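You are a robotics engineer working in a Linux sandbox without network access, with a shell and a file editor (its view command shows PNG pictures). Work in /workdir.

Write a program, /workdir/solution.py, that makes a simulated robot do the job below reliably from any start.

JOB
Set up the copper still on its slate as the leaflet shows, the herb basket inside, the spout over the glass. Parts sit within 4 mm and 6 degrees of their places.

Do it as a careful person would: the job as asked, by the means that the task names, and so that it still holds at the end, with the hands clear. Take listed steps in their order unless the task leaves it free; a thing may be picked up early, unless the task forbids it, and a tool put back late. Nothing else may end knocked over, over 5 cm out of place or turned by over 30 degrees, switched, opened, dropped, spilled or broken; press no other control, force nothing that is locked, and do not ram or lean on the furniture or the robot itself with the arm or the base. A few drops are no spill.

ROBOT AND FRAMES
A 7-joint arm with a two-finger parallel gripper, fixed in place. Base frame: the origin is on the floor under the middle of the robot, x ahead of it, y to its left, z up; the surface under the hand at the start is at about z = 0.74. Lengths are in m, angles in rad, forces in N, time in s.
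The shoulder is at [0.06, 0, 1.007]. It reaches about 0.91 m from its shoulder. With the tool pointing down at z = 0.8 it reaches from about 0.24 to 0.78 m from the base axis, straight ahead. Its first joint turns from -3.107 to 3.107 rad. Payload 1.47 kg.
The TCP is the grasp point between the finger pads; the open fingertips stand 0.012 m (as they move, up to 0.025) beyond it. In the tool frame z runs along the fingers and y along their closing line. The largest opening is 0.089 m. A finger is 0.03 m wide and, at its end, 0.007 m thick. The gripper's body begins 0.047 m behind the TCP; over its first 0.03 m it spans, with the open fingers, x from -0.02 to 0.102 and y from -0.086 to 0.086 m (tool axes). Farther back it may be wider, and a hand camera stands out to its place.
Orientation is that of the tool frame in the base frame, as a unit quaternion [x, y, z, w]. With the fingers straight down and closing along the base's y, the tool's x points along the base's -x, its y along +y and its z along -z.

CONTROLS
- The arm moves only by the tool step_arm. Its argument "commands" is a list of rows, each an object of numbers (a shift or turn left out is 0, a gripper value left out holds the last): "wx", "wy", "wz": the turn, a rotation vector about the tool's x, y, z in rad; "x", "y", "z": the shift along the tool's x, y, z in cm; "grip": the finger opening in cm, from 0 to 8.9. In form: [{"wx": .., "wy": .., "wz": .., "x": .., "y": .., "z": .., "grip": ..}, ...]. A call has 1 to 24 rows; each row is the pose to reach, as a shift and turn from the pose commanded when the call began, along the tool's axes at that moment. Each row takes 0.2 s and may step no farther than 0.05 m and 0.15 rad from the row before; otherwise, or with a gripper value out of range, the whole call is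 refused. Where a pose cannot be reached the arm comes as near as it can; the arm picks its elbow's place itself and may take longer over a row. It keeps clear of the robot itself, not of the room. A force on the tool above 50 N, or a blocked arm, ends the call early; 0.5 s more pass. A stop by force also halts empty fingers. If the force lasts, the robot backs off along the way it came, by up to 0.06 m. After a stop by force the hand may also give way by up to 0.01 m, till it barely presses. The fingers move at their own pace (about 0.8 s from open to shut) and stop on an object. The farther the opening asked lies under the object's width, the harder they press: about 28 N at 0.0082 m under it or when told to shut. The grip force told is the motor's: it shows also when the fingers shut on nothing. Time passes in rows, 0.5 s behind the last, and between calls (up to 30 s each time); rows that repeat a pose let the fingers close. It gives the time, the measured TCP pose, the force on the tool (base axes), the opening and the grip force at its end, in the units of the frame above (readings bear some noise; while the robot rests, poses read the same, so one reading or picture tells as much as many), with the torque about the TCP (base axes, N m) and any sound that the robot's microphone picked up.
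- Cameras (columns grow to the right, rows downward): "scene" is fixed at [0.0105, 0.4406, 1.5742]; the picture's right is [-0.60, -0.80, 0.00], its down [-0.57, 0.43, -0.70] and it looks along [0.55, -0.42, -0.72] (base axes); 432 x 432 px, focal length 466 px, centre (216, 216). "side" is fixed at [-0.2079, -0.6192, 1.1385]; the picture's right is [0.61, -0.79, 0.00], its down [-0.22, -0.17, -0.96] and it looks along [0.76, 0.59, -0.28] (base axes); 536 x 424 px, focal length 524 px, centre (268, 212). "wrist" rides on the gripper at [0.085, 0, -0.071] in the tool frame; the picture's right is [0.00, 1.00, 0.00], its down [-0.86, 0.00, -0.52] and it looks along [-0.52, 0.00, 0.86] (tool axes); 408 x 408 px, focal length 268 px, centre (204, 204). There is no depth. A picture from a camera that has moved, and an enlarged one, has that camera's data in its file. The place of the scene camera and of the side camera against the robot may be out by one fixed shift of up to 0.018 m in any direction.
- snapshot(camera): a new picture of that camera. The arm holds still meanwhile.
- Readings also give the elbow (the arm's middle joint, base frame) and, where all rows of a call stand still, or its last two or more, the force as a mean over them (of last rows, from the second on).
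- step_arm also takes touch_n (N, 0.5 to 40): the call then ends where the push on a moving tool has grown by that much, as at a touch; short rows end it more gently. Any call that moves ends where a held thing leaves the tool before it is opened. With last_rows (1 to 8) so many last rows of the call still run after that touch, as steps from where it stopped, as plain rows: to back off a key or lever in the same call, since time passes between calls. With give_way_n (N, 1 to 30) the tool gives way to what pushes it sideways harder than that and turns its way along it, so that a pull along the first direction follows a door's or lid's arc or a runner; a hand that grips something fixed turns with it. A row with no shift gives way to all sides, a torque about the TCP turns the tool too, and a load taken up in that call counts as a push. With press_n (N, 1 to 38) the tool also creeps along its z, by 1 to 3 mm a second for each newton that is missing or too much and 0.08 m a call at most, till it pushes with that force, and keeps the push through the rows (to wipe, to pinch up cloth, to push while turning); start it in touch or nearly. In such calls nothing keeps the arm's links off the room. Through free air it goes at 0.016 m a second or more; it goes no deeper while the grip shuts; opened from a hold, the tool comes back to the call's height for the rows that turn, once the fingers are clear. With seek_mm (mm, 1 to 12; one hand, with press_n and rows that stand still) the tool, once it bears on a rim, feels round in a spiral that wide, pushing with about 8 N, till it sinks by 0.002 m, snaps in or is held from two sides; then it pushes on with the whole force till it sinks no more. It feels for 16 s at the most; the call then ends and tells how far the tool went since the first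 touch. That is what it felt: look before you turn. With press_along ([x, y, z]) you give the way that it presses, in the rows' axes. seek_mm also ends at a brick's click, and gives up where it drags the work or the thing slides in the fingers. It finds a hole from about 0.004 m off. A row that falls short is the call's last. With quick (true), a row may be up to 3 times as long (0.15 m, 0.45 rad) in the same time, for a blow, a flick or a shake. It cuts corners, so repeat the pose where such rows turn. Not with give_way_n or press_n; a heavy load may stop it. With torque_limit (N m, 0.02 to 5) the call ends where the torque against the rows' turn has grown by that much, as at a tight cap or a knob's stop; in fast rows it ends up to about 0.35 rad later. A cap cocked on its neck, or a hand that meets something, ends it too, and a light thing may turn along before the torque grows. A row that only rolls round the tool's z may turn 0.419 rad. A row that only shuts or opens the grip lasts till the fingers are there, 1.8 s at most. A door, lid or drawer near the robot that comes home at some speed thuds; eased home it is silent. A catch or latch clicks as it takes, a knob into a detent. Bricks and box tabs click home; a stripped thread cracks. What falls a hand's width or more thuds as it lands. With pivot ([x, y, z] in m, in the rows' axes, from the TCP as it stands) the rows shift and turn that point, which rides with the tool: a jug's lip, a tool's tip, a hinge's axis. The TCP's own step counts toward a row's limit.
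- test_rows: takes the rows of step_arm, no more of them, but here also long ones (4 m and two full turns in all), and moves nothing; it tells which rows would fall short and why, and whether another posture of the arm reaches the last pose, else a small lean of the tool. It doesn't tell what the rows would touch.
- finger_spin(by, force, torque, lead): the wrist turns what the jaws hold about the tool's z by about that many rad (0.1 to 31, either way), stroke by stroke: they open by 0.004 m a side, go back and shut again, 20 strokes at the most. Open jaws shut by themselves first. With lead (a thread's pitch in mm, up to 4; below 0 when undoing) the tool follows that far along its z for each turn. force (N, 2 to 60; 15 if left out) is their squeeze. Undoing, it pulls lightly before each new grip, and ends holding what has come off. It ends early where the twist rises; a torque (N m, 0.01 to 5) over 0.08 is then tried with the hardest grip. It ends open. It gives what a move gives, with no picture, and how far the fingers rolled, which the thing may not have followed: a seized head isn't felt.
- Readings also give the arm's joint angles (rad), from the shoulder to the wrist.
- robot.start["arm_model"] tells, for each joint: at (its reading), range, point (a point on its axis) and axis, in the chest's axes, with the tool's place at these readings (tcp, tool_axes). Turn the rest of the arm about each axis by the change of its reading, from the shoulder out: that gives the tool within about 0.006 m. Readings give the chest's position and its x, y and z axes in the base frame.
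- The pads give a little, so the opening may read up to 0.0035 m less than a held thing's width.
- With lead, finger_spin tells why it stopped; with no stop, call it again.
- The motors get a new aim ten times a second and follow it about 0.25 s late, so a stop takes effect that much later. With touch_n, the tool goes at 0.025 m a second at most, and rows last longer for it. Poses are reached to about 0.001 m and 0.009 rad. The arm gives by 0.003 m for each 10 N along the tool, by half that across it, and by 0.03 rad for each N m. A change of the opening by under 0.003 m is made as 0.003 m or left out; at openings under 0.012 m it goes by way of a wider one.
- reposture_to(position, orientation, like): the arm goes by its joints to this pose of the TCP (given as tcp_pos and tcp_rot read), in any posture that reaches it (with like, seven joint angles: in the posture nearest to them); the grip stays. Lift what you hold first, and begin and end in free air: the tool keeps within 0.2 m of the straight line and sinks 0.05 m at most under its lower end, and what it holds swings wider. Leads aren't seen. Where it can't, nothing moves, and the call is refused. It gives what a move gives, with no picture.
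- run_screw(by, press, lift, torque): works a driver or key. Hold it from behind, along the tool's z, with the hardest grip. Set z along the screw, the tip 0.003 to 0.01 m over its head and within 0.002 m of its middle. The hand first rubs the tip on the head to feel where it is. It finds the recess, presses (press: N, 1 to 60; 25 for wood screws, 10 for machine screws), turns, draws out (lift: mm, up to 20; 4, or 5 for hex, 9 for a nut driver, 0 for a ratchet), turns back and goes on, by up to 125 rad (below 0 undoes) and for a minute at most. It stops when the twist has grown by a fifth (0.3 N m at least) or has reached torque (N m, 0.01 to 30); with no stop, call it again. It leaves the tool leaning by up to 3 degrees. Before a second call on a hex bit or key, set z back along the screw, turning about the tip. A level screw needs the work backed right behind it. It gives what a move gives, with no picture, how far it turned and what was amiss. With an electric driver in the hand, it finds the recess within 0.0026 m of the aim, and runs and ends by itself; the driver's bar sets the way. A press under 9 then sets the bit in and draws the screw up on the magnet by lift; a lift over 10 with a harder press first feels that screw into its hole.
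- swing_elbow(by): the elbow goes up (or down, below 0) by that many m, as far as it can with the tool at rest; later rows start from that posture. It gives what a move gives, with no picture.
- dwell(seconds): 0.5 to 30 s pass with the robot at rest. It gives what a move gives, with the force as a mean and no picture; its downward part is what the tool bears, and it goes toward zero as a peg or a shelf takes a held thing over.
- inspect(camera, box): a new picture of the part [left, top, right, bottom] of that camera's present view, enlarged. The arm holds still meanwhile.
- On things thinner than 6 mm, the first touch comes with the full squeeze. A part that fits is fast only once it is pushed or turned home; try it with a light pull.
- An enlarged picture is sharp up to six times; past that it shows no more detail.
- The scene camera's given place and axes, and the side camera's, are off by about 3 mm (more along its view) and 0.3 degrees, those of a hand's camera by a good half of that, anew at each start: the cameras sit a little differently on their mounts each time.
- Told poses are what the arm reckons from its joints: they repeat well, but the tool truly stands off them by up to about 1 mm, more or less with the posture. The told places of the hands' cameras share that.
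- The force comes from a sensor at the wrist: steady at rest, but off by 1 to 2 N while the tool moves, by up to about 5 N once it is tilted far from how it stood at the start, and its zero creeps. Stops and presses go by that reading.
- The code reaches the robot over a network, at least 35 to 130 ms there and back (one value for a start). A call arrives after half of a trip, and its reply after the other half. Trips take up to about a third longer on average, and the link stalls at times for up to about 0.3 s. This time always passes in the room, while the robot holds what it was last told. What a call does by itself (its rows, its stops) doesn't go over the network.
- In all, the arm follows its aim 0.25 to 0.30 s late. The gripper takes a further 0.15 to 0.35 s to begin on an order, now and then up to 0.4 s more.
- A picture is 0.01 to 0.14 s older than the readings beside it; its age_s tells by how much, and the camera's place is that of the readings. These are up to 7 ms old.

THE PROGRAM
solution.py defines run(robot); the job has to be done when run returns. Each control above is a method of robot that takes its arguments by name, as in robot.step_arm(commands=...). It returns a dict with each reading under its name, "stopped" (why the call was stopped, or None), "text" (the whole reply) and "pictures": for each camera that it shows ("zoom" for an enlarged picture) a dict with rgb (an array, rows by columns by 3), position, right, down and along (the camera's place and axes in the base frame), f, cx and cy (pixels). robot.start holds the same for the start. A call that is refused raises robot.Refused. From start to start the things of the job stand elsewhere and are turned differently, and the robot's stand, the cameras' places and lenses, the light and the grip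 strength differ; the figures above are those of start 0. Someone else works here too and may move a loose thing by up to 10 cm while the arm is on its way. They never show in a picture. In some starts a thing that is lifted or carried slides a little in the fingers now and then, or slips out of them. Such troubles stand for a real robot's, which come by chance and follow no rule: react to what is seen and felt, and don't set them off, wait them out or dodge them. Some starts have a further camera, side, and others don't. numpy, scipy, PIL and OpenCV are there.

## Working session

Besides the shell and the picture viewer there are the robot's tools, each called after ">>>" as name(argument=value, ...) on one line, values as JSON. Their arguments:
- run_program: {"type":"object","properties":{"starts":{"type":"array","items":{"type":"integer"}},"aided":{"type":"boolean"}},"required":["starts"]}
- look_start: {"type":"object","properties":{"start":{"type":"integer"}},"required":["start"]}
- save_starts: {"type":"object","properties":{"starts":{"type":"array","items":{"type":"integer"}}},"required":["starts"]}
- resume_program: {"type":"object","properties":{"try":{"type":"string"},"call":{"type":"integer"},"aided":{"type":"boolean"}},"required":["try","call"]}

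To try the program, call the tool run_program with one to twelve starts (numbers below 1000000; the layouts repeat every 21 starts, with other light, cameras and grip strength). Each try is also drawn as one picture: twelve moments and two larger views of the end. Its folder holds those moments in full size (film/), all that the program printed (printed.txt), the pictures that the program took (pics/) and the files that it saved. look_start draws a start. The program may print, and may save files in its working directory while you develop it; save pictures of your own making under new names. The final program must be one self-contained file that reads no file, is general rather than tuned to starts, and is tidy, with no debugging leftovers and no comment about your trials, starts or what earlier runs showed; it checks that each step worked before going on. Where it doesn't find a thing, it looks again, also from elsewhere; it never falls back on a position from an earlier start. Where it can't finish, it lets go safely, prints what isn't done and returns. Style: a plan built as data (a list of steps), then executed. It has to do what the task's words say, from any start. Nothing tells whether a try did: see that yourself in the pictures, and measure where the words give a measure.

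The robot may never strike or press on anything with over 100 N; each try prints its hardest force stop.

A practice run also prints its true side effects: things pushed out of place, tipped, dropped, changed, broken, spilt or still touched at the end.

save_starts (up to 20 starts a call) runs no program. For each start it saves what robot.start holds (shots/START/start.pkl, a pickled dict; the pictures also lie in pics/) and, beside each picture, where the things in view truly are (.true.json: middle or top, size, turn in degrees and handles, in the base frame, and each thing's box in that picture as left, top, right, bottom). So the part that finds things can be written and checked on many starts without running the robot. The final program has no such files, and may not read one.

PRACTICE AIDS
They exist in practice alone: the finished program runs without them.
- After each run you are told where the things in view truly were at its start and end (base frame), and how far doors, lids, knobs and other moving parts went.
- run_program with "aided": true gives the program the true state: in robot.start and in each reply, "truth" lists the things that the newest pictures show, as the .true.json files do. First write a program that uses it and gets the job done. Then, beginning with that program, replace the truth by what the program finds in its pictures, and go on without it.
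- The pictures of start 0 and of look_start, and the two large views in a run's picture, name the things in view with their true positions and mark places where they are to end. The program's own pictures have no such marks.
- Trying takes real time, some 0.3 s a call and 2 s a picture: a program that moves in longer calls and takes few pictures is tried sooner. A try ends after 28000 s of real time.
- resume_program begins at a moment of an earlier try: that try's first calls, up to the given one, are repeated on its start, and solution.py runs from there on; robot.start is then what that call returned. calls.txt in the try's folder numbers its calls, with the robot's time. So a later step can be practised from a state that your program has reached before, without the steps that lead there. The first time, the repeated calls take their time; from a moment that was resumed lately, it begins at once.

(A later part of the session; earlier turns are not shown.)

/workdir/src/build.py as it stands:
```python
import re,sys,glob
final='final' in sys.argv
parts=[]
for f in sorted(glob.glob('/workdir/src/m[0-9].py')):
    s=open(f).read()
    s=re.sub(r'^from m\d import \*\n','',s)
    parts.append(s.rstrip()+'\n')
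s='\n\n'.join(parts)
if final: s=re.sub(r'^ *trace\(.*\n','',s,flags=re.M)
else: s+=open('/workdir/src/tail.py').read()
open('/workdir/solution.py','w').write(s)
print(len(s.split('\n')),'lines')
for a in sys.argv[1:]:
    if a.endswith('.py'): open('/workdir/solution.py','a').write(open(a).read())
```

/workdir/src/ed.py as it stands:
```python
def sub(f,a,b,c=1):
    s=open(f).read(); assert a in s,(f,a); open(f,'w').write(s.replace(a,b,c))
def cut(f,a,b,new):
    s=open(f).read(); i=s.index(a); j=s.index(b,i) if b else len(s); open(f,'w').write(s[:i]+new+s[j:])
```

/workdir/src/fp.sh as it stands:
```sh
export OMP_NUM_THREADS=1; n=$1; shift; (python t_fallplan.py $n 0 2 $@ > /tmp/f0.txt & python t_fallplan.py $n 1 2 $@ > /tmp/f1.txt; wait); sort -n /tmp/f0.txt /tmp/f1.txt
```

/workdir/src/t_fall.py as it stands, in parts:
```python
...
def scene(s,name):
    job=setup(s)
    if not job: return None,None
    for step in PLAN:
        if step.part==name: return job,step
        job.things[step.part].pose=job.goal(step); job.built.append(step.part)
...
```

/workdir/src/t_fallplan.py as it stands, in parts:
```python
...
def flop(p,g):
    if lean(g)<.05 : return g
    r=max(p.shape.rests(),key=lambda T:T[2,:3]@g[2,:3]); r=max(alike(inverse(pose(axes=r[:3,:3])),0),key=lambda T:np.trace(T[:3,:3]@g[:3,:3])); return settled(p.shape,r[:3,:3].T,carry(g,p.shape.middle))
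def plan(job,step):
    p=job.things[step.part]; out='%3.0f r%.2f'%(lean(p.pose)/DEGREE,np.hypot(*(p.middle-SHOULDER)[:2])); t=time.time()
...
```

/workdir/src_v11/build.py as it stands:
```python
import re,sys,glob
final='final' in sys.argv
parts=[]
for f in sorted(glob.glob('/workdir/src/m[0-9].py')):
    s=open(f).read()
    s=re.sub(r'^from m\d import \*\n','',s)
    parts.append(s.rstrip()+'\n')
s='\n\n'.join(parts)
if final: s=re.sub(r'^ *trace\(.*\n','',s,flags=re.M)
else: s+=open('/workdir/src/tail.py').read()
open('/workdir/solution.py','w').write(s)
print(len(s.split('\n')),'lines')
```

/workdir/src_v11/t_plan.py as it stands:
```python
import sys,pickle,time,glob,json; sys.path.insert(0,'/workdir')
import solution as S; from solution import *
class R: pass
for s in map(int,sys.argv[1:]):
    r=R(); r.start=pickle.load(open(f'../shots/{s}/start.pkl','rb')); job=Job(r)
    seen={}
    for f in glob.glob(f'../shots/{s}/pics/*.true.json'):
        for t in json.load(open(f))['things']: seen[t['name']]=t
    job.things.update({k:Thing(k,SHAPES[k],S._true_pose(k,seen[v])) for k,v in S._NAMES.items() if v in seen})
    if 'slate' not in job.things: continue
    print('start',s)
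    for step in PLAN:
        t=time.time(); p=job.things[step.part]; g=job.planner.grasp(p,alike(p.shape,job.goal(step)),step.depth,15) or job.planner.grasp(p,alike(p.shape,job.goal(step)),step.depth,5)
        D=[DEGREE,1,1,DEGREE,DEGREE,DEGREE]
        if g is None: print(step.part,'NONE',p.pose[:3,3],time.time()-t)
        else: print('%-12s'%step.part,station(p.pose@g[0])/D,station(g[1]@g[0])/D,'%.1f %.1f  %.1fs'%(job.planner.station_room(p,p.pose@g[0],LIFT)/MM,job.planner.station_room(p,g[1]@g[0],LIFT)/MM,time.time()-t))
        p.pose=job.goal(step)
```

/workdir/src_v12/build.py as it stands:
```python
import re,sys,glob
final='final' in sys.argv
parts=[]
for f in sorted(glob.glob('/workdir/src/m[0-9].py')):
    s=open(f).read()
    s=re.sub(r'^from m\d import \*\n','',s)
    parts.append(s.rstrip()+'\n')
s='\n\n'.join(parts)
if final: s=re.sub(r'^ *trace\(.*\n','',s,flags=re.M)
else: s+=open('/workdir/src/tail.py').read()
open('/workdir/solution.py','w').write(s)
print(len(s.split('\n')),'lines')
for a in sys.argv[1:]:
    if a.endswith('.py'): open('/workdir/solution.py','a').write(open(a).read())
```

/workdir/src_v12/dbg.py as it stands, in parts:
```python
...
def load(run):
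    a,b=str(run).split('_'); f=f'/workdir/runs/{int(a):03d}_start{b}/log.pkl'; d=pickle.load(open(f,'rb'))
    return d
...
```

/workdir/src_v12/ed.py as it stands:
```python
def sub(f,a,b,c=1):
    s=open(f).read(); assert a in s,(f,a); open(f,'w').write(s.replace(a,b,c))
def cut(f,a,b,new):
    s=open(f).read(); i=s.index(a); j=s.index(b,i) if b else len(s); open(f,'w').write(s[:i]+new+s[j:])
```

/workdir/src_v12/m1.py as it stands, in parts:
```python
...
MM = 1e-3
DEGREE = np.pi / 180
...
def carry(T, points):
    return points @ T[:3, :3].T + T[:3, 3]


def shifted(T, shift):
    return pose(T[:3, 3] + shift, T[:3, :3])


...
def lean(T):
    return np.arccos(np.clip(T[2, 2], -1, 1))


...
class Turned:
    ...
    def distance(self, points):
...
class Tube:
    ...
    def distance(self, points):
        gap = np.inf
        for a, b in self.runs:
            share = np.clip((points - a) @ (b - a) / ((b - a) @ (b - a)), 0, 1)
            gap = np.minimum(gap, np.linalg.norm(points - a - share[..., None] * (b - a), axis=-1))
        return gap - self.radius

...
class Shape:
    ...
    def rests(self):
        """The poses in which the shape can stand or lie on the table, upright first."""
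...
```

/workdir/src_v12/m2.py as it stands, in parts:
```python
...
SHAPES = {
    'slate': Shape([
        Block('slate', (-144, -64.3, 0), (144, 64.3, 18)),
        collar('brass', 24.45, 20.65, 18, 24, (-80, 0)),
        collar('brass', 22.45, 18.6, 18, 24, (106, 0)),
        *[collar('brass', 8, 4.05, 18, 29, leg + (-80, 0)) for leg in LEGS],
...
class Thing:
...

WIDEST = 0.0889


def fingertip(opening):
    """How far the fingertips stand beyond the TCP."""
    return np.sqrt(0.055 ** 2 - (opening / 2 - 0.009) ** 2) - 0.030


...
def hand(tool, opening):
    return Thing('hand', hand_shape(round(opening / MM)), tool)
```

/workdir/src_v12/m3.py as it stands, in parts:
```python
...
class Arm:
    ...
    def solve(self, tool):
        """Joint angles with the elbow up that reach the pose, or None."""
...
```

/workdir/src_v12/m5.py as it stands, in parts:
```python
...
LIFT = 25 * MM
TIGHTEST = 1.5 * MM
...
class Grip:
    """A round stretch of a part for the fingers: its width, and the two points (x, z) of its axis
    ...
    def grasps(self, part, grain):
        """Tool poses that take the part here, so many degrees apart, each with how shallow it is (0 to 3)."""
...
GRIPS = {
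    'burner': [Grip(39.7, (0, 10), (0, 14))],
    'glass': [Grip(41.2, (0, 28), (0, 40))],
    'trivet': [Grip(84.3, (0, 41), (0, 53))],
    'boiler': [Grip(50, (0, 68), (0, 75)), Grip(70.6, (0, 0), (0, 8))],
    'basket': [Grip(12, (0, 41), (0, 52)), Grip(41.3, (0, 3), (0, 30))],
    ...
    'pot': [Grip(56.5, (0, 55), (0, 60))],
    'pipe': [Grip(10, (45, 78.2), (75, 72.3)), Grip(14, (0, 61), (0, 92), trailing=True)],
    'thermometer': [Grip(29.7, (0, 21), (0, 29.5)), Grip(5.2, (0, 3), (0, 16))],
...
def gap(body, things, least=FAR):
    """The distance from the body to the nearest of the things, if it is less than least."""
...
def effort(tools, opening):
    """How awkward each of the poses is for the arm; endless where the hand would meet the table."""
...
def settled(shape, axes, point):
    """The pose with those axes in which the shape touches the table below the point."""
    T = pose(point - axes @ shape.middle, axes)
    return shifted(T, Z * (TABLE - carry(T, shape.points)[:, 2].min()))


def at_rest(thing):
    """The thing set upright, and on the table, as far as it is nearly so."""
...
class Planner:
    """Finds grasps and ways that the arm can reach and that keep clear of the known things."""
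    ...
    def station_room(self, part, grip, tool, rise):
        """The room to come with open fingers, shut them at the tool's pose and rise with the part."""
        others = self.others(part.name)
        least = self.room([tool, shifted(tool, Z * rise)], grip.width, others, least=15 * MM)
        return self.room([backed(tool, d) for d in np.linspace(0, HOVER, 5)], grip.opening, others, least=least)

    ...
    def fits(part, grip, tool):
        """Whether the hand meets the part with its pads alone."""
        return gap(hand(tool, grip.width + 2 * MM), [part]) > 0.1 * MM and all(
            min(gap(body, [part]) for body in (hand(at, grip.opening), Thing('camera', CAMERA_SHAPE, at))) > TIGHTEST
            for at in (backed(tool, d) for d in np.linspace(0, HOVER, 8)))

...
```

```bash
cd /workdir/src && cat > /tmp/q5.py <<'E'
import sys; sys.path.insert(0,'/workdir/src')
from t_fall import *
cases=pickle.load(open('/tmp/fall_pipe.pkl','rb'))
G=GRIPS['pipe']+[Grip(10,(70,73.3),(100,67.35)),Grip(10,(45,78.2),(100,67.35),True),Grip(10,(120,20),(120,47)),Grip(10,(120,20),(120,47),True),Grip(10,(120,0),(120,12),True),Grip(10,(0,37),(0,49),True),Grip(17,(0,45),(0,61),True),Grip(17,(120,8),(120,24),True),Grip(17,(120,8),(120,24))]
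k=int(sys.argv[1])
for i in [1,2,12,14,18,20,21,27][k::2]:
    s,T=cases[i]; job,step=scene(s,'pipe'); job.things['pipe'].pose=T; p=job.things['pipe']=at_rest(job.things['pipe']); out=[]
    for grip in G:
        tools=np.array([t for t,_ in grip.grasps(p,5)]); tools=tools[effort(tools,grip.opening)<np.inf]; a=len(tools)
        tools=tools[np.random.default_rng(0).permutation(a)[:150]]
        tools=[t for t in tools if job.arm.solve(t) is not None]; b=len(tools)
        tools=[t for t in tools if job.planner.fits(p,grip,t)]; c=len(tools)
        d=sum(job.planner.station_room(p,grip,t,LIFT)>TIGHTEST for t in tools)
        out.append('%d/%d/%d/%d'%(min(a,150),b,c,d))
    print(i,' '.join(out),flush=True)
E
export OMP_NUM_THREADS=1; (python /tmp/q5.py 0 & python /tmp/q5.py 1; wait)
```

```text
2 22/4/4/0 150/123/0/0 10/0/0/0 20/4/4/0 52/0/0/0 95/0/0/0 150/16/16/16 150/127/115/0 150/118/105/0 150/8/8/8 124/0/0/0
1 22/0/0/0 91/51/0/0 10/0/0/0 20/0/0/0 52/8/6/0 107/59/0/0 150/112/112/0 150/115/115/0 150/106/103/0 150/91/91/0 138/41/41/0
14 12/10/6/0 150/138/0/0 6/4/4/0 14/10/10/0 150/95/30/29 150/118/0/0 150/106/100/0 150/108/96/0 150/118/104/0 150/115/115/1 150/80/80/12
12 12/0/0/0 150/113/0/0 8/0/0/0 14/0/0/0 48/10/8/8 93/59/0/0 150/117/116/0 150/121/111/52 150/126/116/46 150/104/104/0 124/42/42/23
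18 16/0/0/0 150/61/0/0 8/0/0/0 18/0/0/0 52/0/0/0 115/0/0/0 150/0/0/0 150/80/76/0 150/67/66/0 150/0/0/0 146/0/0/0
20 22/0/0/0 150/96/0/0 8/0/0/0 18/0/0/0 150/76/30/21 150/120/0/0 150/112/110/0 150/111/110/0 150/102/99/0 150/112/112/1 150/81/81/12
27 24/0/0/0 150/63/0/0 12/0/0/0 26/0/0/0 52/2/2/2 97/37/0/0 150/80/80/0 150/96/96/0 150/81/80/0 150/74/74/0 124/10/10/6
21 24/24/14/0 150/119/12/0 12/12/12/0 26/26/26/0 26/26/4/3 45/37/0/0 146/99/76/65 150/98/56/0 150/111/63/0 105/76/76/64 62/61/61/54
```

```bash
cd /workdir/src && python - <<'E'
from ed import *
sub('m5.py','''Grip(14, (0, 61), (0, 92), trailing=True)],''','''Grip(10, (120, 20), (120, 47)),
             Grip(14, (0, 61), (0, 92), trailing=True), Grip(14, (0, 76), (0, 106), trailing=True),
             Grip(10, (120, -18), (120, 12), trailing=True)],''')
E
python build.py; time bash fp.sh pipe
```

```text
1791 lines
 0 s0   94 r0.62 g0>94 g2>hang g0>seat 16s
 1 s0   94 r0.75 NONE {'holder': 2, 'leaflet': 9} 17s
 2 s1   94 r0.73 g4>94 g3>hang g0>seat 17s
 3 s1   94 r0.60 g0>94 g2>hang g0>seat 16s
 4 s2   95 r0.55 g2>hang g0>seat 1s
 5 s2   94 r0.68 g0>94 g2>hang g0>seat 15s
 6 s4   94 r0.46 g2>hang g0>seat 1s
 7 s4   95 r0.62 g3>hang g0>seat 1s
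 8 s5   92 r0.59 g2>hang g0>seat 2s
 9 s5   92 r0.65 g4>92 g2>hang g0>seat 21s
10 s6   96 r0.60 g0>96 g2>hang g0>seat 64s
11 s6   82 r0.60 g0>82 g2>hang g0>seat 100s
12 s7   95 r0.72 g1>95 g3>hang g0>seat 17s
13 s7   94 r0.60 g2>hang g0>seat 3s
14 s8  101 r0.69 g1>101 g2>hang g0>seat 19s
15 s8   95 r0.57 g2>hang g0>seat 1s
16 s9   96 r0.60 g0>hang g0>seat 30s
17 s9   67 r0.56 g2>hang g0>seat 3s
18 s10  94 r0.79 NONE {'thermometer': 17, 'holder': 1} 20s
19 s10 109 r0.70 g2>hang g0>seat 1s
20 s12 100 r0.73 g1>100 g0>95 g2>hang g0>seat 33s
21 s12  94 r0.58 g4>94 g2>hang g0>seat 17s
22 s13  96 r0.57 g0>hang g0>seat 1s
23 s13  94 r0.53 g2>hang g0>seat 1s
24 s14 107 r0.64 g2>hang g0>seat 1s
25 s14  79 r0.65 g0>hang g0>seat 1s
26 s15  97 r0.66 g2>hang g0>seat 1s
27 s15  94 r0.77 g1>94 g3>hang g0>seat 18s
28 s16  93 r0.56 g0>hang g0>seat 4s
29 s16  95 r0.53 g0>95 g2>hang g0>seat 16s
30 s17  94 r0.56 g0>94 g2>hang g0>seat 16s
31 s17  93 r0.54 g0>hang g0>seat 3s
32 s18  96 r0.65 g0>hang g0>seat 2s
33 s18  95 r0.64 g0>95 g2>hang g0>seat 40s
34 s19 109 r0.63 g2>hang g0>seat 1s
35 s19  98 r0.64 g2>hang g0>seat 5s
real	4m39.918s
user	8m41.047s
sys	0m0.132s
```

```bash
cd /workdir/src && cat > /tmp/q6.py <<'E'
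import sys; sys.path.insert(0,'/workdir/src')
from t_fall import *
def contact(part,grip,tool):
    x,z=np.mgrid[-14:15:2,-29:0:2].reshape(2,-1)*MM
    return min((part.distance(carry(tool,np.c_[x,np.full_like(x,s*grip.width/2),z+fingertip(grip.width)]))<1*MM).sum() for s in (-1,1))
for n in GRIPS:
  sh=SHAPES[n]
  for rest in sh.rests()[:3]:
    p=Thing(n,sh,shifted(rest,X*.5+Z*(.016 if n=='pipe' and lean(rest)<.1 else 0))); out=[]
    for grip in GRIPS[n]:
        tools=np.array([t for t,_ in grip.grasps(p,15)]); tools=tools[effort(tools,grip.opening)<np.inf]
        tools=tools[np.random.default_rng(0).permutation(len(tools))[:150]]
        c=[contact(p,grip,t) for t in tools if Planner.fits(p,grip,t)]
        out.append('%d:%s'%(len(c),np.percentile(c,[0,10,30,60,100]).astype(int) if c else ''))
    print(n,round(lean(rest)/DEGREE),' '.join(out).replace('  ',' '),flush=True)
E
OMP_NUM_THREADS=1 python /tmp/q6.py
```

```text
burner 0 150:[ 6 8 14 20 38]
burner 136 150:[13 15 20 28 56]
burner 90 150:[ 8 13 21 35 60]
glass 0 150:[ 3 14 16 17 19]
glass 87 96:[ 0 1 3 13 19]
glass 180 150:[0 0 1 2 5]
trivet 0 56:[20 23 35 46 90]
trivet 180 32:[10 13 18 29 55]
trivet 68 49:[16 20 25 40 70]
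boiler 0 119:[ 5 6 11 18 35] 0:
boiler 118 9:[10 14 16 24 35] 94:[ 0 0 0 4 21]
boiler 180 0: 120:[ 0 0 0 4 23]
basket 0 131:[ 8 9 12 16 21] 0:
basket 84 60:[ 8 8 13 15 20] 49:[46 48 59 72 97]
basket 135 0: 135:[50 59 68 74 98]
dome 0 122:[14 16 20 24 35] 0: 150:[15 16 19 21 24]
dome 125 0: 83:[14 20 25 33 61] 150:[13 15 18 21 26]
dome 76 69:[14 16 21 26 40] 45:[14 18 26 37 53] 150:[13 15 17 19 24]
pot 0 150:[30 33 41 49 87]
pot 89 145:[ 27 33 46 61 104]
pot 118 135:[ 32 47 78 92 108]
pipe 0 109:[19 30 45 50 63] 10:[20 20 20 51 56] 46:[15 17 23 32 58] 121:[ 0 0 7 19 39] 0:
pipe 95 2:[45 45 45 45 45] 2:[24 24 24 24 24] 4:[16 16 16 16 18] 4:[ 9 9 9 17 20] 43:[ 0 0 0 4 15]
pipe 95 2:[45 45 45 45 45] 2:[24 24 24 24 24] 4:[16 16 16 16 18] 4:[ 9 9 9 17 20] 43:[ 0 0 0 4 15]
thermometer 0 150:[ 8 9 14 21 35] 0:
thermometer 180 150:[ 3 4 8 15 25] 144:[ 7 9 13 15 22]
thermometer 57 73:[ 8 9 13 20 37] 0:
```

```bash
cd /workdir/src && export OMP_NUM_THREADS=1; python t_plan.py 0 1 2 4 5 6 7 8 9 10 12 13 14 15 16 17 18 19 | sed -E 's/ +[0-9.]+s$//' > /tmp/plan_a.txt & sed -i 's/<1\*MM/<2*MM/' /tmp/q6.py; python /tmp/q6.py | grep -E "^(glass|boiler|pipe|thermo|basket 0|burner 0)"; wait; python - <<'E'
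from ed import *
sub('m5.py','''        """Whether the hand meets the part with its pads alone."""
        return gap(hand(tool, grip.width + 2 * MM), [part]) > 0.1 * MM and all(
''','''        """Whether the hand meets the part with enough of both pads, and with nothing else."""
        pads = [carry(tool, PAD + (0, side * grip.width / 2, fingertip(grip.width))) for side in (-1, 1)]
        bearing = min((part.distance(pad) < 2 * MM).sum() for pad in pads)
        return bearing > 14 and gap(hand(tool, grip.width + 2 * MM), [part]) > 0.1 * MM and all(
''')
sub('m2.py','''WIDEST = 0.0889
''','''WIDEST = 0.0889
PAD = np.array([(x, 0, z) for x in range(-14, 15, 2) for z in range(-29, 0, 2)]) * MM  # from the fingertip's middle
''')
E
python build.py; python t_plan.py 0 1 2 4 5 6 7 8 9 10 12 13 14 15 16 17 18 19 | sed -E 's/ +[0-9.]+s$//' > /tmp/plan_b.txt; diff /tmp/plan_a.txt /tmp/plan_b.txt | head -20; grep -c seat /tmp/plan_b.txt; grep -v -E "seat|start" /tmp/plan_b.txt
```

```text
burner 0 150:[10 11 17 27 54]
glass 0 150:[30 35 41 50 70]
glass 87 96:[29 33 37 52 77]
glass 180 150:[32 33 41 48 62]
boiler 0 119:[ 8 9 17 24 52] 0:
boiler 118 9:[17 23 25 36 51] 94:[ 0 0 1 8 35]
boiler 180 0: 120:[ 0 0 1 6 37]
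basket 0 131:[13 14 21 27 36] 0:
pipe 0 109:[30 40 62 74 91] 10:[34 34 34 73 84] 46:[24 26 34 49 86] 121:[ 0 3 13 30 57] 0:
pipe 95 2:[60 60 60 60 60] 2:[36 36 36 36 36] 4:[23 23 25 26 26] 4:[15 15 15 30 35] 43:[ 0 0 0 9 26]
pipe 95 2:[60 60 60 60 60] 2:[36 36 36 36 36] 4:[23 23 25 26 26] 4:[15 15 15 30 35] 43:[ 0 0 0 9 26]
thermometer 0 150:[10 13 19 28 56] 0:
thermometer 180 150:[ 6 6 11 20 40] 144:[13 16 20 24 32]
thermometer 57 73:[11 12 19 29 56] 0:
1794 lines
161
pot            0 NONE [ 0.83 -0.18  0.79]
```

```bash
cd /workdir/src && export OMP_NUM_THREADS=1; bash fp.sh pipe 1 2 7 9 12 14 18 20 21 27; (for n in dome boiler basket burner; do python t_fall.py $n 1; done & for n in pot trivet glass thermometer; do python t_fall.py $n 1; done; wait) > /dev/null; bash fp.sh dome
```

```text
 1 s0   94 r0.75 NONE {'holder': 2, 'leaflet': 9} 18s
 2 s1   94 r0.73 g3>94 g2>hang g0>seat 14s
 7 s4   95 r0.62 g3>hang g0>seat 2s
 9 s5   92 r0.65 g4>92 g2>hang g0>seat 21s
12 s7   95 r0.72 g1>95 g2>hang g0>seat 16s
14 s8  101 r0.69 g1>101 g2>hang g0>seat 18s
18 s10  94 r0.79 NONE {'thermometer': 17, 'holder': 1} 19s
20 s12 100 r0.73 g1>100 g0>95 g2>hang g0>seat 30s
21 s12  94 r0.58 g4>94 g2>hang g0>seat 15s
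27 s15  94 r0.77 g1>94 g3>hang g0>seat 17s
 0 s0   75 r0.57 g0>0 g0>seat 1s
 1 s1  125 r0.74 g1>76 g1>76 g1>76 g1>76 g1>76 12s
 2 s2   76 r0.22 g0>0 g0>seat 0s
 3 s4  125 r0.47 g1>76 g1>76 g1>76 g1>76 g1>76 13s
 4 s5  123 r0.62 g2>0 g0>seat 1s
 5 s6  127 r0.84 g2>76 g1>76 g1>76 g1>76 g1>76 13s
 6 s7  124 r0.72 g2>76 g0>0 g0>seat 3s
 7 s8   76 r0.87 NONE {} 63s
 8 s9  124 r0.49 g2>76 g0>0 g0>seat 4s
 9 s10  79 r0.65 g0>0 g0>seat 0s
10 s12  77 r0.74 g0>0 g0>seat 1s
11 s13  74 r0.45 g0>0 g0>seat 1s
12 s14 125 r0.64 g1>76 g1>76 g1>76 g1>76 g1>76 12s
13 s15  77 r0.67 g0>0 g0>seat 0s
14 s16  74 r0.35 g0>0 g0>seat 1s
15 s17  76 r0.26 g0>0 g0>seat 0s
16 s18 127 r0.45 g1>76 g0>0 g0>seat 3s
17 s19 128 r0.49 g2>76 g2>76 g2>76 g2>76 g2>76 12s
```

```bash
cd /workdir/src && python - <<'E'
from ed import *
sub('t_fallplan.py','''    if lean(g)<.05 : return g
''','''    if lean(g)<.05 : return g
    if p.shape.round: return settled(p.shape,g[:3,:3],carry(g,p.shape.middle))
''')
E
for n in dome boiler basket burner glass; do echo $n; bash fp.sh $n > /tmp/fp_$n.txt; awk '{o=$0; sub(/ *[0-9]+s$/,"",o); if (NF>7 || /NONE/) print "  " $0; else ok++} END{print "  short:",ok}' /tmp/fp_$n.txt; done
```

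```text
dome
   1 s1  125 r0.74 g1>76 g0>0 g0>seat 3s
   3 s4  125 r0.47 g1>76 g0>0 g0>seat 3s
   5 s6  127 r0.84 g2>76 g0>0 g0>seat 3s
   6 s7  124 r0.72 g2>76 g0>0 g0>seat 3s
   7 s8   76 r0.87 NONE {} 62s
   8 s9  124 r0.49 g2>76 g0>0 g0>seat 4s
  12 s14 125 r0.64 g1>76 g0>0 g0>seat 3s
  16 s18 127 r0.45 g1>76 g0>0 g0>seat 2s
  17 s19 128 r0.49 g2>76 g0>0 g0>seat 4s
  short: 9
boiler
   0 s0  115 r0.69 g1>45 g0>0 g0>seat 25s
   1 s1  180 r0.67 g1>66 g0>0 g0>seat 19s
   2 s2  180 r0.70 g1>66 g0>0 g0>seat 19s
   3 s4  178 r0.68 g1>45 g0>0 g0>seat 9s
   4 s5  179 r0.66 g1>66 g0>0 g0>seat 19s
   5 s6  179 r0.32 g1>45 g0>0 g0>seat 11s
   6 s7  179 r0.71 g1>45 g0>0 g0>seat 9s
   7 s8  121 r0.51 g0>45 g0>0 g0>seat 3s
   8 s9  118 r0.82 g1>45 g0>0 g0>seat 9s
   9 s10 180 r0.41 g1>66 g0>0 g0>seat 31s
  10 s12 179 r0.61 g1>45 g0>0 g0>seat 12s
  11 s13 120 r0.65 g0>45 g0>0 g0>seat 3s
  12 s14 180 r0.66 g1>66 g0>0 g0>seat 19s
  13 s15 117 r0.89 g1>117 g0>45 g0>0 g0>seat 49s
  14 s16 119 r0.63 g0>45 g0>0 g0>seat 9s
  15 s17 119 r0.89 NONE {} 82s
  16 s18 119 r0.70 g1>45 g0>0 g0>seat 13s
  17 s19 180 r0.64 g1>66 g0>0 g0>seat 19s
  short: 
basket
   0 s0  136 r0.62 g1>84 g0>0 g0>seat 2s
   1 s1  134 r0.59 g1>84 g0>0 g0>seat 2s
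   4 s5  134 r0.75 g1>84 g0>0 g0>seat 2s
   9 s10 134 r0.60 g1>84 g0>0 g0>seat 2s
  11 s13  84 r0.79 g1>84 g0>0 g0>seat 9s
  12 s14  86 r0.83 NONE {} 28s
  13 s15 133 r0.69 g1>84 g0>0 g0>seat 2s
  14 s16 134 r0.77 g1>84 g0>0 g0>seat 2s
  16 s18  84 r0.78 g0>84 g0>0 g0>seat 9s
  short: 9
burner
   0 s0  136 r0.67 g0>90 g0>90 g0>0 g0>seat 7s
   1 s1  135 r0.28 g0>90 g0>0 g0>seat 4s
   4 s5  136 r0.48 g0>90 g0>0 g0>seat 4s
   5 s6   90 r0.61 g0>90 g0>0 g0>seat 7s
   6 s7  136 r0.78 NONE {'boiler': 1} 45s
   7 s8  136 r0.81 g0>90 g0>90 g0>0 g0>seat 8s
   8 s9  136 r0.48 g0>90 g0>90 g0>0 g0>seat 7s
   9 s10 136 r0.35 g0>90 g0>90 g0>0 g0>seat 7s
  10 s12  91 r0.66 g0>91 g0>0 g0>seat 6s
  11 s13  91 r0.65 g0>91 g0>0 g0>seat 6s
  12 s14 136 r0.46 g0>90 g0>0 g0>seat 3s
  13 s15 136 r0.80 NONE {'leaflet': 9} 42s
  14 s16 136 r0.63 g0>90 g0>0 g0>seat 3s
  15 s17 136 r0.59 g0>90 g0>90 g0>0 g0>seat 7s
  16 s18 136 r0.40 g0>90 g0>0 g0>seat 4s
  17 s19  92 r0.68 g0>92 g0>0 g0>seat 7s
  short: 2
glass
Still running in the background as job /tmp/bash_jobs.1000/84a366f54896 (pid 17107).
```

```bash
cd /workdir/src && for n in trivet pot thermometer; do echo $n; bash fp.sh $n > /tmp/fp_$n.txt; awk '{o=$0; sub(/ *[0-9]+s$/,"",o); if (NF>7 || /NONE/) print "  " $0; else ok++} END{print "  short:",ok}' /tmp/fp_$n.txt; done; head -8 /tmp/fp_thermometer.txt
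```

```text
trivet
   1 s1  180 r0.51 g0>84 g0>0 g0>seat 26s
   2 s2  180 r0.70 g0>84 g0>0 g0>seat 19s
   3 s4  180 r0.54 g0>84 g0>0 g0>seat 23s
   5 s6  180 r0.56 g0>84 g0>0 g0>seat 26s
   6 s7  180 r0.55 g0>84 g0>0 g0>seat 28s
   8 s9  180 r0.64 g0>84 g0>0 g0>seat 18s
  11 s13 180 r0.48 g0>84 g0>0 g0>seat 30s
  14 s16 180 r0.53 g0>84 g0>0 g0>seat 30s
  15 s17 180 r0.29 g0>84 g0>0 g0>seat 16s
  short: 9
pot
   1 s1   90 r0.63 g0>90 g0>0 g0>seat 8s
  13 s15  90 r0.68 g0>90 g0>0 g0>seat 6s
  15 s17  90 r0.79 g0>90 g0>0 g0>seat 10s
  short: 15
thermometer
   5 s6  180 r0.57 g1>90 g0>hang g0>seat 28s
   7 s8  180 r0.59 g1>90 g0>hang g0>seat 26s
  12 s14 180 r0.73 g1>90 g0>hang g0>seat 28s
  13 s15 180 r0.69 g1>90 g0>hang g0>seat 23s
  14 s16 180 r0.73 g1>90 g0>hang g0>seat 25s
  short: 14
 0 s0  180 r0.61 g1>90 g0>seat 11s
g0>seat 0s
 1 s1  180 r0.59 g1>90 g0>seat 10s
 2 s2   58 r0.53 g0>seat 0s
 3 s4  180 r0.59 g1>90 g0>seat 11s
 4 s5  180 r0.60 g1>90 g0>seat 10s
 5 s6  180 r0.57 g1>90 g0>hang g0>seat 28s
 6 s7   58 r0.44 g0>seat 0s
```

```bash
cd /workdir/src && sed -i "s/^_DROP = .*/_DROP = 'pipe thermometer'.split()/" h_drop.py && python build.py h_drop.py && (nohup sh -c 'while true; do echo $(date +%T) $(free -m | awk "/Mem/{print \$3}") $(ps -eo rss,comm --sort=-rss | awk "NR>1&&NR<6{printf \"%s:%d \",\$2,\$1/1024}"); sleep 5; done' > /tmp/mem.txt 2>&1 &) ; sleep 1; cat /tmp/mem.txt
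```

```text
1794 lines
02:02:33 361 python3.13:23 process_api:13 sh:4 ps:3
```

>>> run_program(starts=[14,16,7,9], aided=true)

```text
start 14: the program ran to its end; ended at 875 s after 482 calls; force stops 0; side effects: none; picture: runs/017_start14/film.png
truly, at the start (base frame, m): spirit burner middle [0.466, 0.25, 0.759], turned 39.0 degrees; collecting glass middle [0.778, -0.464, 0.762], turned 6.0 degrees; iron trivet middle [0.58, 0.347, 0.768], turned -95.0 degrees; copper boiler middle [0.612, 0.185, 0.779], turned -87.0 degrees; herb basket middle [0.781, 0.228, 0.767], turned -44.0 degrees; onion dome middle [0.462, -0.437, 0.776], turned -168.0 degrees; cooling pot middle [0.4, -0.24, 0.787], turned -61.0 degrees; swan neck pipe middle [0.657, -0.345, 0.803], turned -89.0 degrees; thermometer middle [0.583, -0.473, 0.756], turned 15.0 degrees; slate still base middle [0.55, -0.05, 0.778], turned -90.0 degrees
truly, at the end (base frame, m): spirit burner middle [0.55, 0.031, 0.777], turned 9.0 degrees; collecting glass middle [0.55, -0.156, 0.78], turned -54.0 degrees; iron trivet middle [0.553, 0.03, 0.786], turned -90.0 degrees; copper boiler middle [0.551, 0.029, 0.841], turned -102.0 degrees; herb basket middle [0.551, 0.03, 0.873], turned -59.0 degrees; onion dome middle [0.551, 0.03, 0.904], turned -123.0 degrees; cooling pot middle [0.551, -0.108, 0.855], turned -89.0 degrees; swan neck pipe middle [0.551, -0.03, 0.936], turned -90.0 degrees; thermometer middle [0.551, 0.03, 0.98], turned -91.0 degrees; slate still base middle [0.55, -0.05, 0.778], turned -90.0 degrees
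pipe DROPPED at 45 deg, 14 mm
pipe it found no way there; nothing moved
thermometer DROPPED at 50 deg, 23 mm
calls 482 cpu 200 sim 875

start 16: the program ran to its end; ended at 1207 s after 665 calls; force stops 0; side effects: none; picture: runs/017_start16/film.png
truly, at the start (base frame, m): spirit burner middle [0.671, 0.227, 0.759], turned -165.0 degrees; collecting glass middle [0.688, 0.125, 0.762], turned -100.0 degrees; iron trivet middle [0.356, 0.447, 0.768], turned -137.0 degrees; copper boiler middle [0.637, 0.374, 0.779], turned 62.0 degrees; herb basket middle [0.51, 0.494, 0.767], turned -107.0 degrees; onion dome middle [0.389, -0.122, 0.776], turned 43.0 degrees; cooling pot middle [0.555, -0.36, 0.787], turned -78.0 degrees; swan neck pipe middle [0.658, -0.153, 0.803], turned -109.0 degrees; thermometer middle [0.71, -0.356, 0.756], turned 154.0 degrees; pipe holder middle [0.65, -0.176, 0.774], turned -109.0 degrees; slate still base middle [0.55, 0.1, 0.778], turned -90.0 degrees
truly, at the end (base frame, m): spirit burner middle [0.55, 0.181, 0.777], turned -172.0 degrees; collecting glass middle [0.551, -0.006, 0.78], turned -140.0 degrees; iron trivet middle [0.548, 0.178, 0.786], turned 150.0 degrees; copper boiler middle [0.549, 0.181, 0.841], turned 47.0 degrees; herb basket middle [0.549, 0.181, 0.873], turned -137.0 degrees; onion dome middle [0.55, 0.181, 0.904], turned 73.0 degrees; cooling pot middle [0.55, 0.042, 0.855], turned -91.0 degrees; swan neck pipe middle [0.55, 0.121, 0.936], turned -90.0 degrees; thermometer middle [0.55, 0.182, 0.98], turned -91.0 degrees; slate still base middle [0.55, 0.1, 0.778], turned -90.0 degrees
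glass the glass is not between the fingers
trivet stopped in row 14: the held thing left the tool; the command
pipe DROPPED at 62 deg, 17 mm
thermometer DROPPED at 58 deg, 8 mm
thermometer the thermometer is not on its seat
calls 666 cpu 272 sim 1208

start 7: the program ran to its end; ended at 929 s after 521 calls; force stops 0; side effects: none; picture: runs/017_start7/film.png
truly, at the start (base frame, m): spirit burner middle [0.742, 0.202, 0.759], turned -155.0 degrees; collecting glass middle [0.728, 0.053, 0.762], turned -62.0 degrees; iron trivet middle [0.467, 0.331, 0.768], turned -178.0 degrees; copper boiler middle [0.692, 0.343, 0.779], turned 157.0 degrees; herb basket middle [0.575, 0.398, 0.767], turned 34.0 degrees; onion dome middle [0.64, -0.39, 0.776], turned 117.0 degrees; cooling pot middle [0.404, -0.212, 0.787], turned 81.0 degrees; swan neck pipe middle [0.694, -0.194, 0.803], turned -71.0 degrees; thermometer middle [0.48, -0.113, 0.756], turned 19.0 degrees; pipe holder middle [0.702, -0.218, 0.774], turned -71.0 degrees; slate still base middle [0.6, 0.05, 0.778], turned -90.0 degrees
truly, at the end (base frame, m): spirit burner middle [0.6, 0.13, 0.777], turned -170.0 degrees; collecting glass middle [0.6, -0.056, 0.78], turned -122.0 degrees; iron trivet middle [0.599, 0.128, 0.786], turned 150.0 degrees; copper boiler middle [0.6, 0.131, 0.841], turned 142.0 degrees; herb basket middle [0.601, 0.131, 0.873], turned 4.0 degrees; onion dome middle [0.601, 0.131, 0.904], turned 162.0 degrees; cooling pot middle [0.6, -0.008, 0.855], turned -89.0 degrees; swan neck pipe middle [0.6, 0.071, 0.936], turned -90.0 degrees; thermometer middle [0.599, 0.131, 0.98], turned -55.0 degrees; slate still base middle [0.6, 0.05, 0.778], turned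 -90.0 degrees
pipe DROPPED at 41 deg, 20 mm
thermometer DROPPED at 63 deg, 30 mm
calls 522 cpu 223 sim 929

start 9: the program ran to its end; ended at 995 s after 523 calls; force stops 0; side effects: none; picture: runs/017_start9/film.png
truly, at the start (base frame, m): spirit burner middle [0.36, 0.359, 0.759], turned -156.0 degrees; collecting glass middle [0.672, -0.042, 0.762], turned -107.0 degrees; iron trivet middle [0.533, 0.345, 0.768], turned 176.0 degrees; copper boiler middle [0.684, 0.399, 0.779], turned -29.0 degrees; herb basket middle [0.328, 0.195, 0.767], turned -144.0 degrees; onion dome middle [0.502, -0.408, 0.776], turned -71.0 degrees; cooling pot middle [0.427, -0.29, 0.787], turned -69.0 degrees; swan neck pipe middle [0.674, -0.191, 0.803], turned -96.0 degrees; thermometer middle [0.583, -0.349, 0.756], turned 21.0 degrees; pipe holder middle [0.671, -0.215, 0.774], turned -96.0 degrees; slate still base middle [0.55, 0.0, 0.778], turned -90.0 degrees
truly, at the end (base frame, m): spirit burner middle [0.55, 0.08, 0.777], turned 174.0 degrees; collecting glass middle [0.549, -0.105, 0.78], turned -152.0 degrees; iron trivet middle [0.548, 0.078, 0.786], turned 150.0 degrees; copper boiler middle [0.55, 0.08, 0.841], turned -44.0 degrees; herb basket middle [0.55, 0.079, 0.873], turned -159.0 degrees; onion dome middle [0.55, 0.081, 0.904], turned -11.0 degrees; cooling pot middle [0.551, -0.058, 0.855], turned -90.0 degrees; swan neck pipe middle [0.55, 0.021, 0.936], turned -90.0 degrees; thermometer middle [0.55, 0.082, 0.98], turned -82.0 degrees; slate still base middle [0.55, 0.0, 0.778], turned -90.0 degrees
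pipe DROPPED at 36 deg, 12 mm
thermometer DROPPED at 58 deg, 30 mm
calls 524 cpu 242 sim 995
```

```bash
cd /workdir/src && for s in 7 9 16; do echo == $s; sed -n '/MISHAP    thermometer/,$p' ../runs/017_start$s/trace.txt | grep -vE "seek|study" | sed -E 's/all \[.*\] leans \[[^]]*\]//; s/ +/ /g' | cut -c1-140; done; grep -E "unwind|MISHAP" ../runs/017_start14/trace.txt | cut -c1-150; sort -k2 -n /tmp/mem.txt | tail -2
```

```text
== 7
413 MISHAP thermometer 0.00 DROPPED at 63 deg, 30 mm tcp [ 480. -113. 882.] w 0.0 true [0.422, -0.067, 0.756] 180
437 find thermometer 0.28 err [ 0.37 0.45 -0.19] yaw -73.7 tilt 180/180
441 measure thermometer 0.72 d [-0.39 -0.21 0. ] r [0. 0. 0.01] err [-0.01 0.23 0.06] yaw -73.6 tilt 179.9/180
448 measure thermometer 0.84 d [0.21 0.08 0. ] r [0. 0. 0.01] err [0.19 0.31 0.06] yaw -73.6 tilt 179.9/180
449 gripped thermometer 5.30 station [-13.36 0.36 0.78 76. 0.06 -75.08]
452 load thermometer 0.75 d [-0.3 -0.05 0.24] r [0.02 0.02 0.03] err [0.09 0.63 0.13] yaw -160.0 tilt 179.8/180
455 load thermometer 0.65 d [-0.22 0.1 0.25] r [-0.02 -0.18 0.01] err [-0.65 0.14 -1.06] yaw -61.2 tilt 90.0/90
457 lowered thermometer -1.17 
482 find thermometer 0.35 err [-0.81 -0.42 0.01] yaw 84.1 tilt 90/90
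486 measure thermometer 0.64 d [ 0.44 -0.01 0. ] r [ 29.51 -12.38 0.16] err [-0.41 -0.53 -0.09] yaw 52.5 tilt 89.7/90
489 measure thermometer 0.64 d [-0.09 0.23 0. ] r [ 3.69 -1.54 -0.14] err [-0.49 -0.28 -0.09] yaw 48.4 tilt 89.7/90
496 measure thermometer 0.68 d [ 0.18 -0.47 0. ] r [ 0. 0. -0.18] err [-0.29 -0.7 -0.09] yaw 48.2 tilt 89.7/90
497 gripped thermometer 29.60 station [-32.92 0.49 0.77 8.64 4.27 -29.79]
500 load thermometer 0.72 d [-0.92 0.22 0.72] r [-0.15 0.6 0.09] err [-0.05 0.01 -0.97] yaw 48.1 tilt 90.2/90
504 measure slate+ 0.62 d [-0.06 0.02 0. ] r [0. 0. 0.43] err [0.3 0.31 0.5 ] yaw 0.6 tilt 0.0/0
506 load thermometer 0.68 d [ 0.37 -0.04 -0.25] r [-0.02 0.31 0.03] err [ 0.32 -0.81 -0.3 ] yaw -34.4 tilt 0.2/1
509 load thermometer 0.67 d [-0. 0.04 -0.03] r [-0.01 -0.02 0.03] err [ 0.4 -0.48 0.08] yaw -34.4 tilt 0.0/1
509 measure pipe 0.44 d [0.22 0.15 0. ] r [0. 0. 0.] err [-0.03 0.44 -0.5 ] yaw 0.0 tilt 0.0/0
514 lowered thermometer -0.27 stopped in row 2: the force on the tool changed by
518 measure thermometer 0.57 d [-0.26 -1.42 0. ] r [0. 0. 0.] err [ 1.15 -1.38 0.05] yaw -34.4 tilt 0.0/0
== 9
464 MISHAP thermometer 0.00 DROPPED at 58 deg, 30 mm tcp [ 583.7 -347.5 879.9] w 0.0 true [0.384, 0.021, 0.755] 90
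487 find thermometer 0.31 err [-0.4 -0.24 0.05] yaw -0.9 tilt 90/90
491 measure thermometer 0.64 d [0.08 0.34 0. ] r [0. 0. 0.27] err [-0.3 0.03 -0.08] yaw -0.7 tilt 90.0/90
498 measure thermometer 0.81 d [0.49 0.2 0. ] r [0. 0. 0.24] err [ 0.2 0.16 -0.08] yaw -0.4 tilt 90.0/90
499 gripped thermometer 29.60 station [ 2.69 0.33 0.78 8.87 14.95 -14.84]
502 load thermometer 0.79 d [-0.64 0.17 0.25] r [-0.07 -0.18 0.07] err [-0.1 0.49 -0.49] yaw -0.4 tilt 89.8/90
506 measure slate+ 0.75 d [0.1 0.3 0. ] r [ 0. 0. -0.39] err [-0.08 1.2 0.5 ] yaw -0.3 tilt 0.0/0
508 load thermometer 0.82 d [ 0.12 0.02 -0.12] r [-0.02 -0.04 0.05] err [ 0.28 0.71 -0.15] yaw -8.7 tilt 0.4/1
511 load thermometer 0.82 d [-0.06 -0.01 0.05] r [-0.01 0.03 0.05] err [ 0.58 -0.28 -0.55] yaw -8.4 tilt 0.2/0
511 measure pipe 0.95 d [ 0.22 -0.15 0. ] r [0. 0. 0.] err [ 0.62 -0.19 -0.5 ] yaw -0.6 tilt 0.0/0
516 lowered thermometer -0.23 stopped in row 2: the force on the tool changed by
520 measure thermometer 0.77 d [-1.3 1.51 0. ] r [ 0. 0. -0.] err [-0.44 0.48 0.05] yaw -8.3 tilt 0.0/0
== 16
497 MISHAP thermometer 0.00 DROPPED at 58 deg, 8 mm tcp [ 712.6 -359.4 862.2] w 0.0 true [0.764, -0.325, 0.756] 180
523 find thermometer 0.28 err [-0.48 0.32 -0.15] yaw 145.4 tilt 180/180
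527 measure thermometer 0.75 d [-0.01 0.15 0. ] r [0. 0. 0.03] err [-0.49 0.48 0.05] yaw 145.4 tilt 179.9/180
534 measure thermometer 0.85 d [0.63 0.2 0. ] r [ 0. 0. -2.05] err [0.14 0.68 0.05] yaw 143.3 tilt 179.9/180
535 gripped thermometer 5.30 station [-25.48 0.76 0.78 31.39 0.33 -74.72]
538 load thermometer 0.60 d [-0.4 -0.05 0.37] r [-0. 0.11 -0.03] err [ 0.3 -0.09 -0.43] yaw 2.3 tilt 179.9/180
541 load thermometer 0.60 d [-0.11 -0.02 0.34] r [-0.01 0.09 -0.04] err [-0.89 -0.07 -0.92] yaw -121.7 tilt 90.3/90
543 lowered thermometer -1.33 
568 find thermometer 0.36 err [-0.7 -0.08 -0.4 ] yaw 81.9 tilt 90/90
572 measure thermometer 0.73 d [0.6 0.04 0. ] r [18.21 -8.28 -0.16] err [-0.1 -0.04 -0.11] yaw 61.9 tilt 89.6/90
575 measure thermometer 0.75 d [0.05 0.08 0. ] r [21.84 -9.94 -0.21] err [-0.04 0.05 -0.11] yaw 37.9 tilt 89.6/90
578 measure thermometer 0.72 d [-0. -0.15 0. ] r [-10.92 4.97 0.19] err [-0.06 -0.12 -0.11] yaw 50.0 tilt 89.6/90
585 measure thermometer 0.71 d [ 0.08 -0.38 0. ] r [0. 0. 0.08] err [ 0.02 -0.52 -0.11] yaw 50.1 tilt 89.6/90
586 gripped thermometer 29.60 station [-36.6 0.48 0.77 15.36 -12.25 -29.83]
589 load thermometer 0.71 d [-0.19 -0.16 0.15] r [ 0.05 0.45 -0.07] err [-0.57 0.25 -0.57] yaw 48.2 tilt 90.0/90
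593 measure slate+ 0.76 d [-0.05 -1.53 0. ] r [ 0. 0. -0.3] err [-0.32 -1.63 0.5 ] yaw 0.1 tilt 0.0/0
595 load thermometer 0.67 d [ 0.07 -0.01 0.03] r [ 0.01 0.15 -0.02] err [-0.03 -1.02 -0.52] yaw -29.7 tilt 0.2/0
598 load thermometer 0.68 d [ 0.18 0.02 -0.17] r [ 0.01 0.04 -0.01] err [ 0.51 -0.67 0.21] yaw -29.7 tilt 0.2/0
598 measure pipe 0.48 d [0.38 0.33 0. ] r [0. 0. 0.] err [ 0.88 -1.41 -0.5 ] yaw -0.1 tilt 0.0/0
602 lowered thermometer -0.17 stopped in row 24: the force on the tool changed b
606 measure thermometer 0.70 d [-0.58 0.07 0. ] r [ 0. 0. 52.] err [ 0.06 -0.61 0.05] yaw 22.1 tilt 0.0/0
606 MISHAP thermometer 0.00 the thermometer is not on its seat tcp [ 485.6 228.9 1025.4] w 41.6 true [0.55, 0.18, 0.98] 0
631 find thermometer 0.43 err [-0.12 -0.29 0.05] yaw -0.2 tilt 0/0
635 measure thermometer 0.85 d [-0.2 0.22 0. ] r [0. 0. 0.34] err [-0.32 -0.07 0.05] yaw 0.2 tilt 0.0/0
642 measure thermometer 0.86 d [0.57 0.14 0. ] r [0. 0. 0.26] err [0.24 0.07 0.05] yaw 0.4 tilt 0.0/0
643 gripped thermometer 30.00 station [20.17 0.52 1.01 9.96 0.06 0.22]
646 load thermometer 0.78 d [-0.38 -0.15 0.22] r [ 0.11 -0.26 -0.31] err [-0.6 -0.26 0.23] yaw 0.7 tilt 0.3/0
649 measure slate+ 0.72 d [0. 2.3 0. ] r [0. 0. 0.14] err [-0.32 0.68 0.5 ] yaw 0.2 tilt 0.0/0
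651 load thermometer 0.85 d [ 0.1 -0.07 -0.09] r [ 0.11 0.05 -0.09] err [-0.27 -0.38 -0.08] yaw 1.0 tilt 0.3/0
654 load thermometer 0.86 d [ 0.02 -0.04 0.04] r [ 0.09 0.07 -0.06] err [-0.19 0.3 -0.62] yaw 1.1 tilt 0.4/0
654 measure pipe 0.40 d [ 0.12 -0.23 0. ] r [0. 0. 0.] err [ 0.96 1.67 -0.5 ] yaw 0.1 tilt 0.0/0
659 lowered thermometer -0.07 stopped in row 1: the force on the tool changed by
663 measure thermometer 0.86 d [-0.51 -0.09 0. ] r [ 0. 0. -1.91] err [-0.05 -0.46 0.05] yaw -0.7 tilt 0.0/0
283 MISHAP    pipe         0.00 DROPPED at 45 deg, 14 mm tcp [ 657.3 -343.6  925.1] w 0.0 true [0.678, -0.294, 0.748] 95
341 unwind    slate        0.00 [-1.29  0.78  1.62  1.31  2.01 -1.35 -2.49]
342 MISHAP    pipe         0.00 it found no way there; nothing moved tcp [ 536.3 -273.5 1150.3] w 88.9 true [0.636, -0.339, 0.795] 8
355 unwind    slate        0.00 [-2.25  0.59  2.45  2.06  2.44 -1.13 -2.43]
421 MISHAP    thermometer  0.00 DROPPED at 50 deg, 23 mm tcp [ 584.  -472.9  875.9] w 0.0 true [0.599, -0.439, 0.75] 57
02:06:00 1652 python3.13:371 python3.13:368 python3.13:364 python3.13:362
02:06:05 1652 python3.13:371 python3.13:368 python3.13:364 python3.13:362
```

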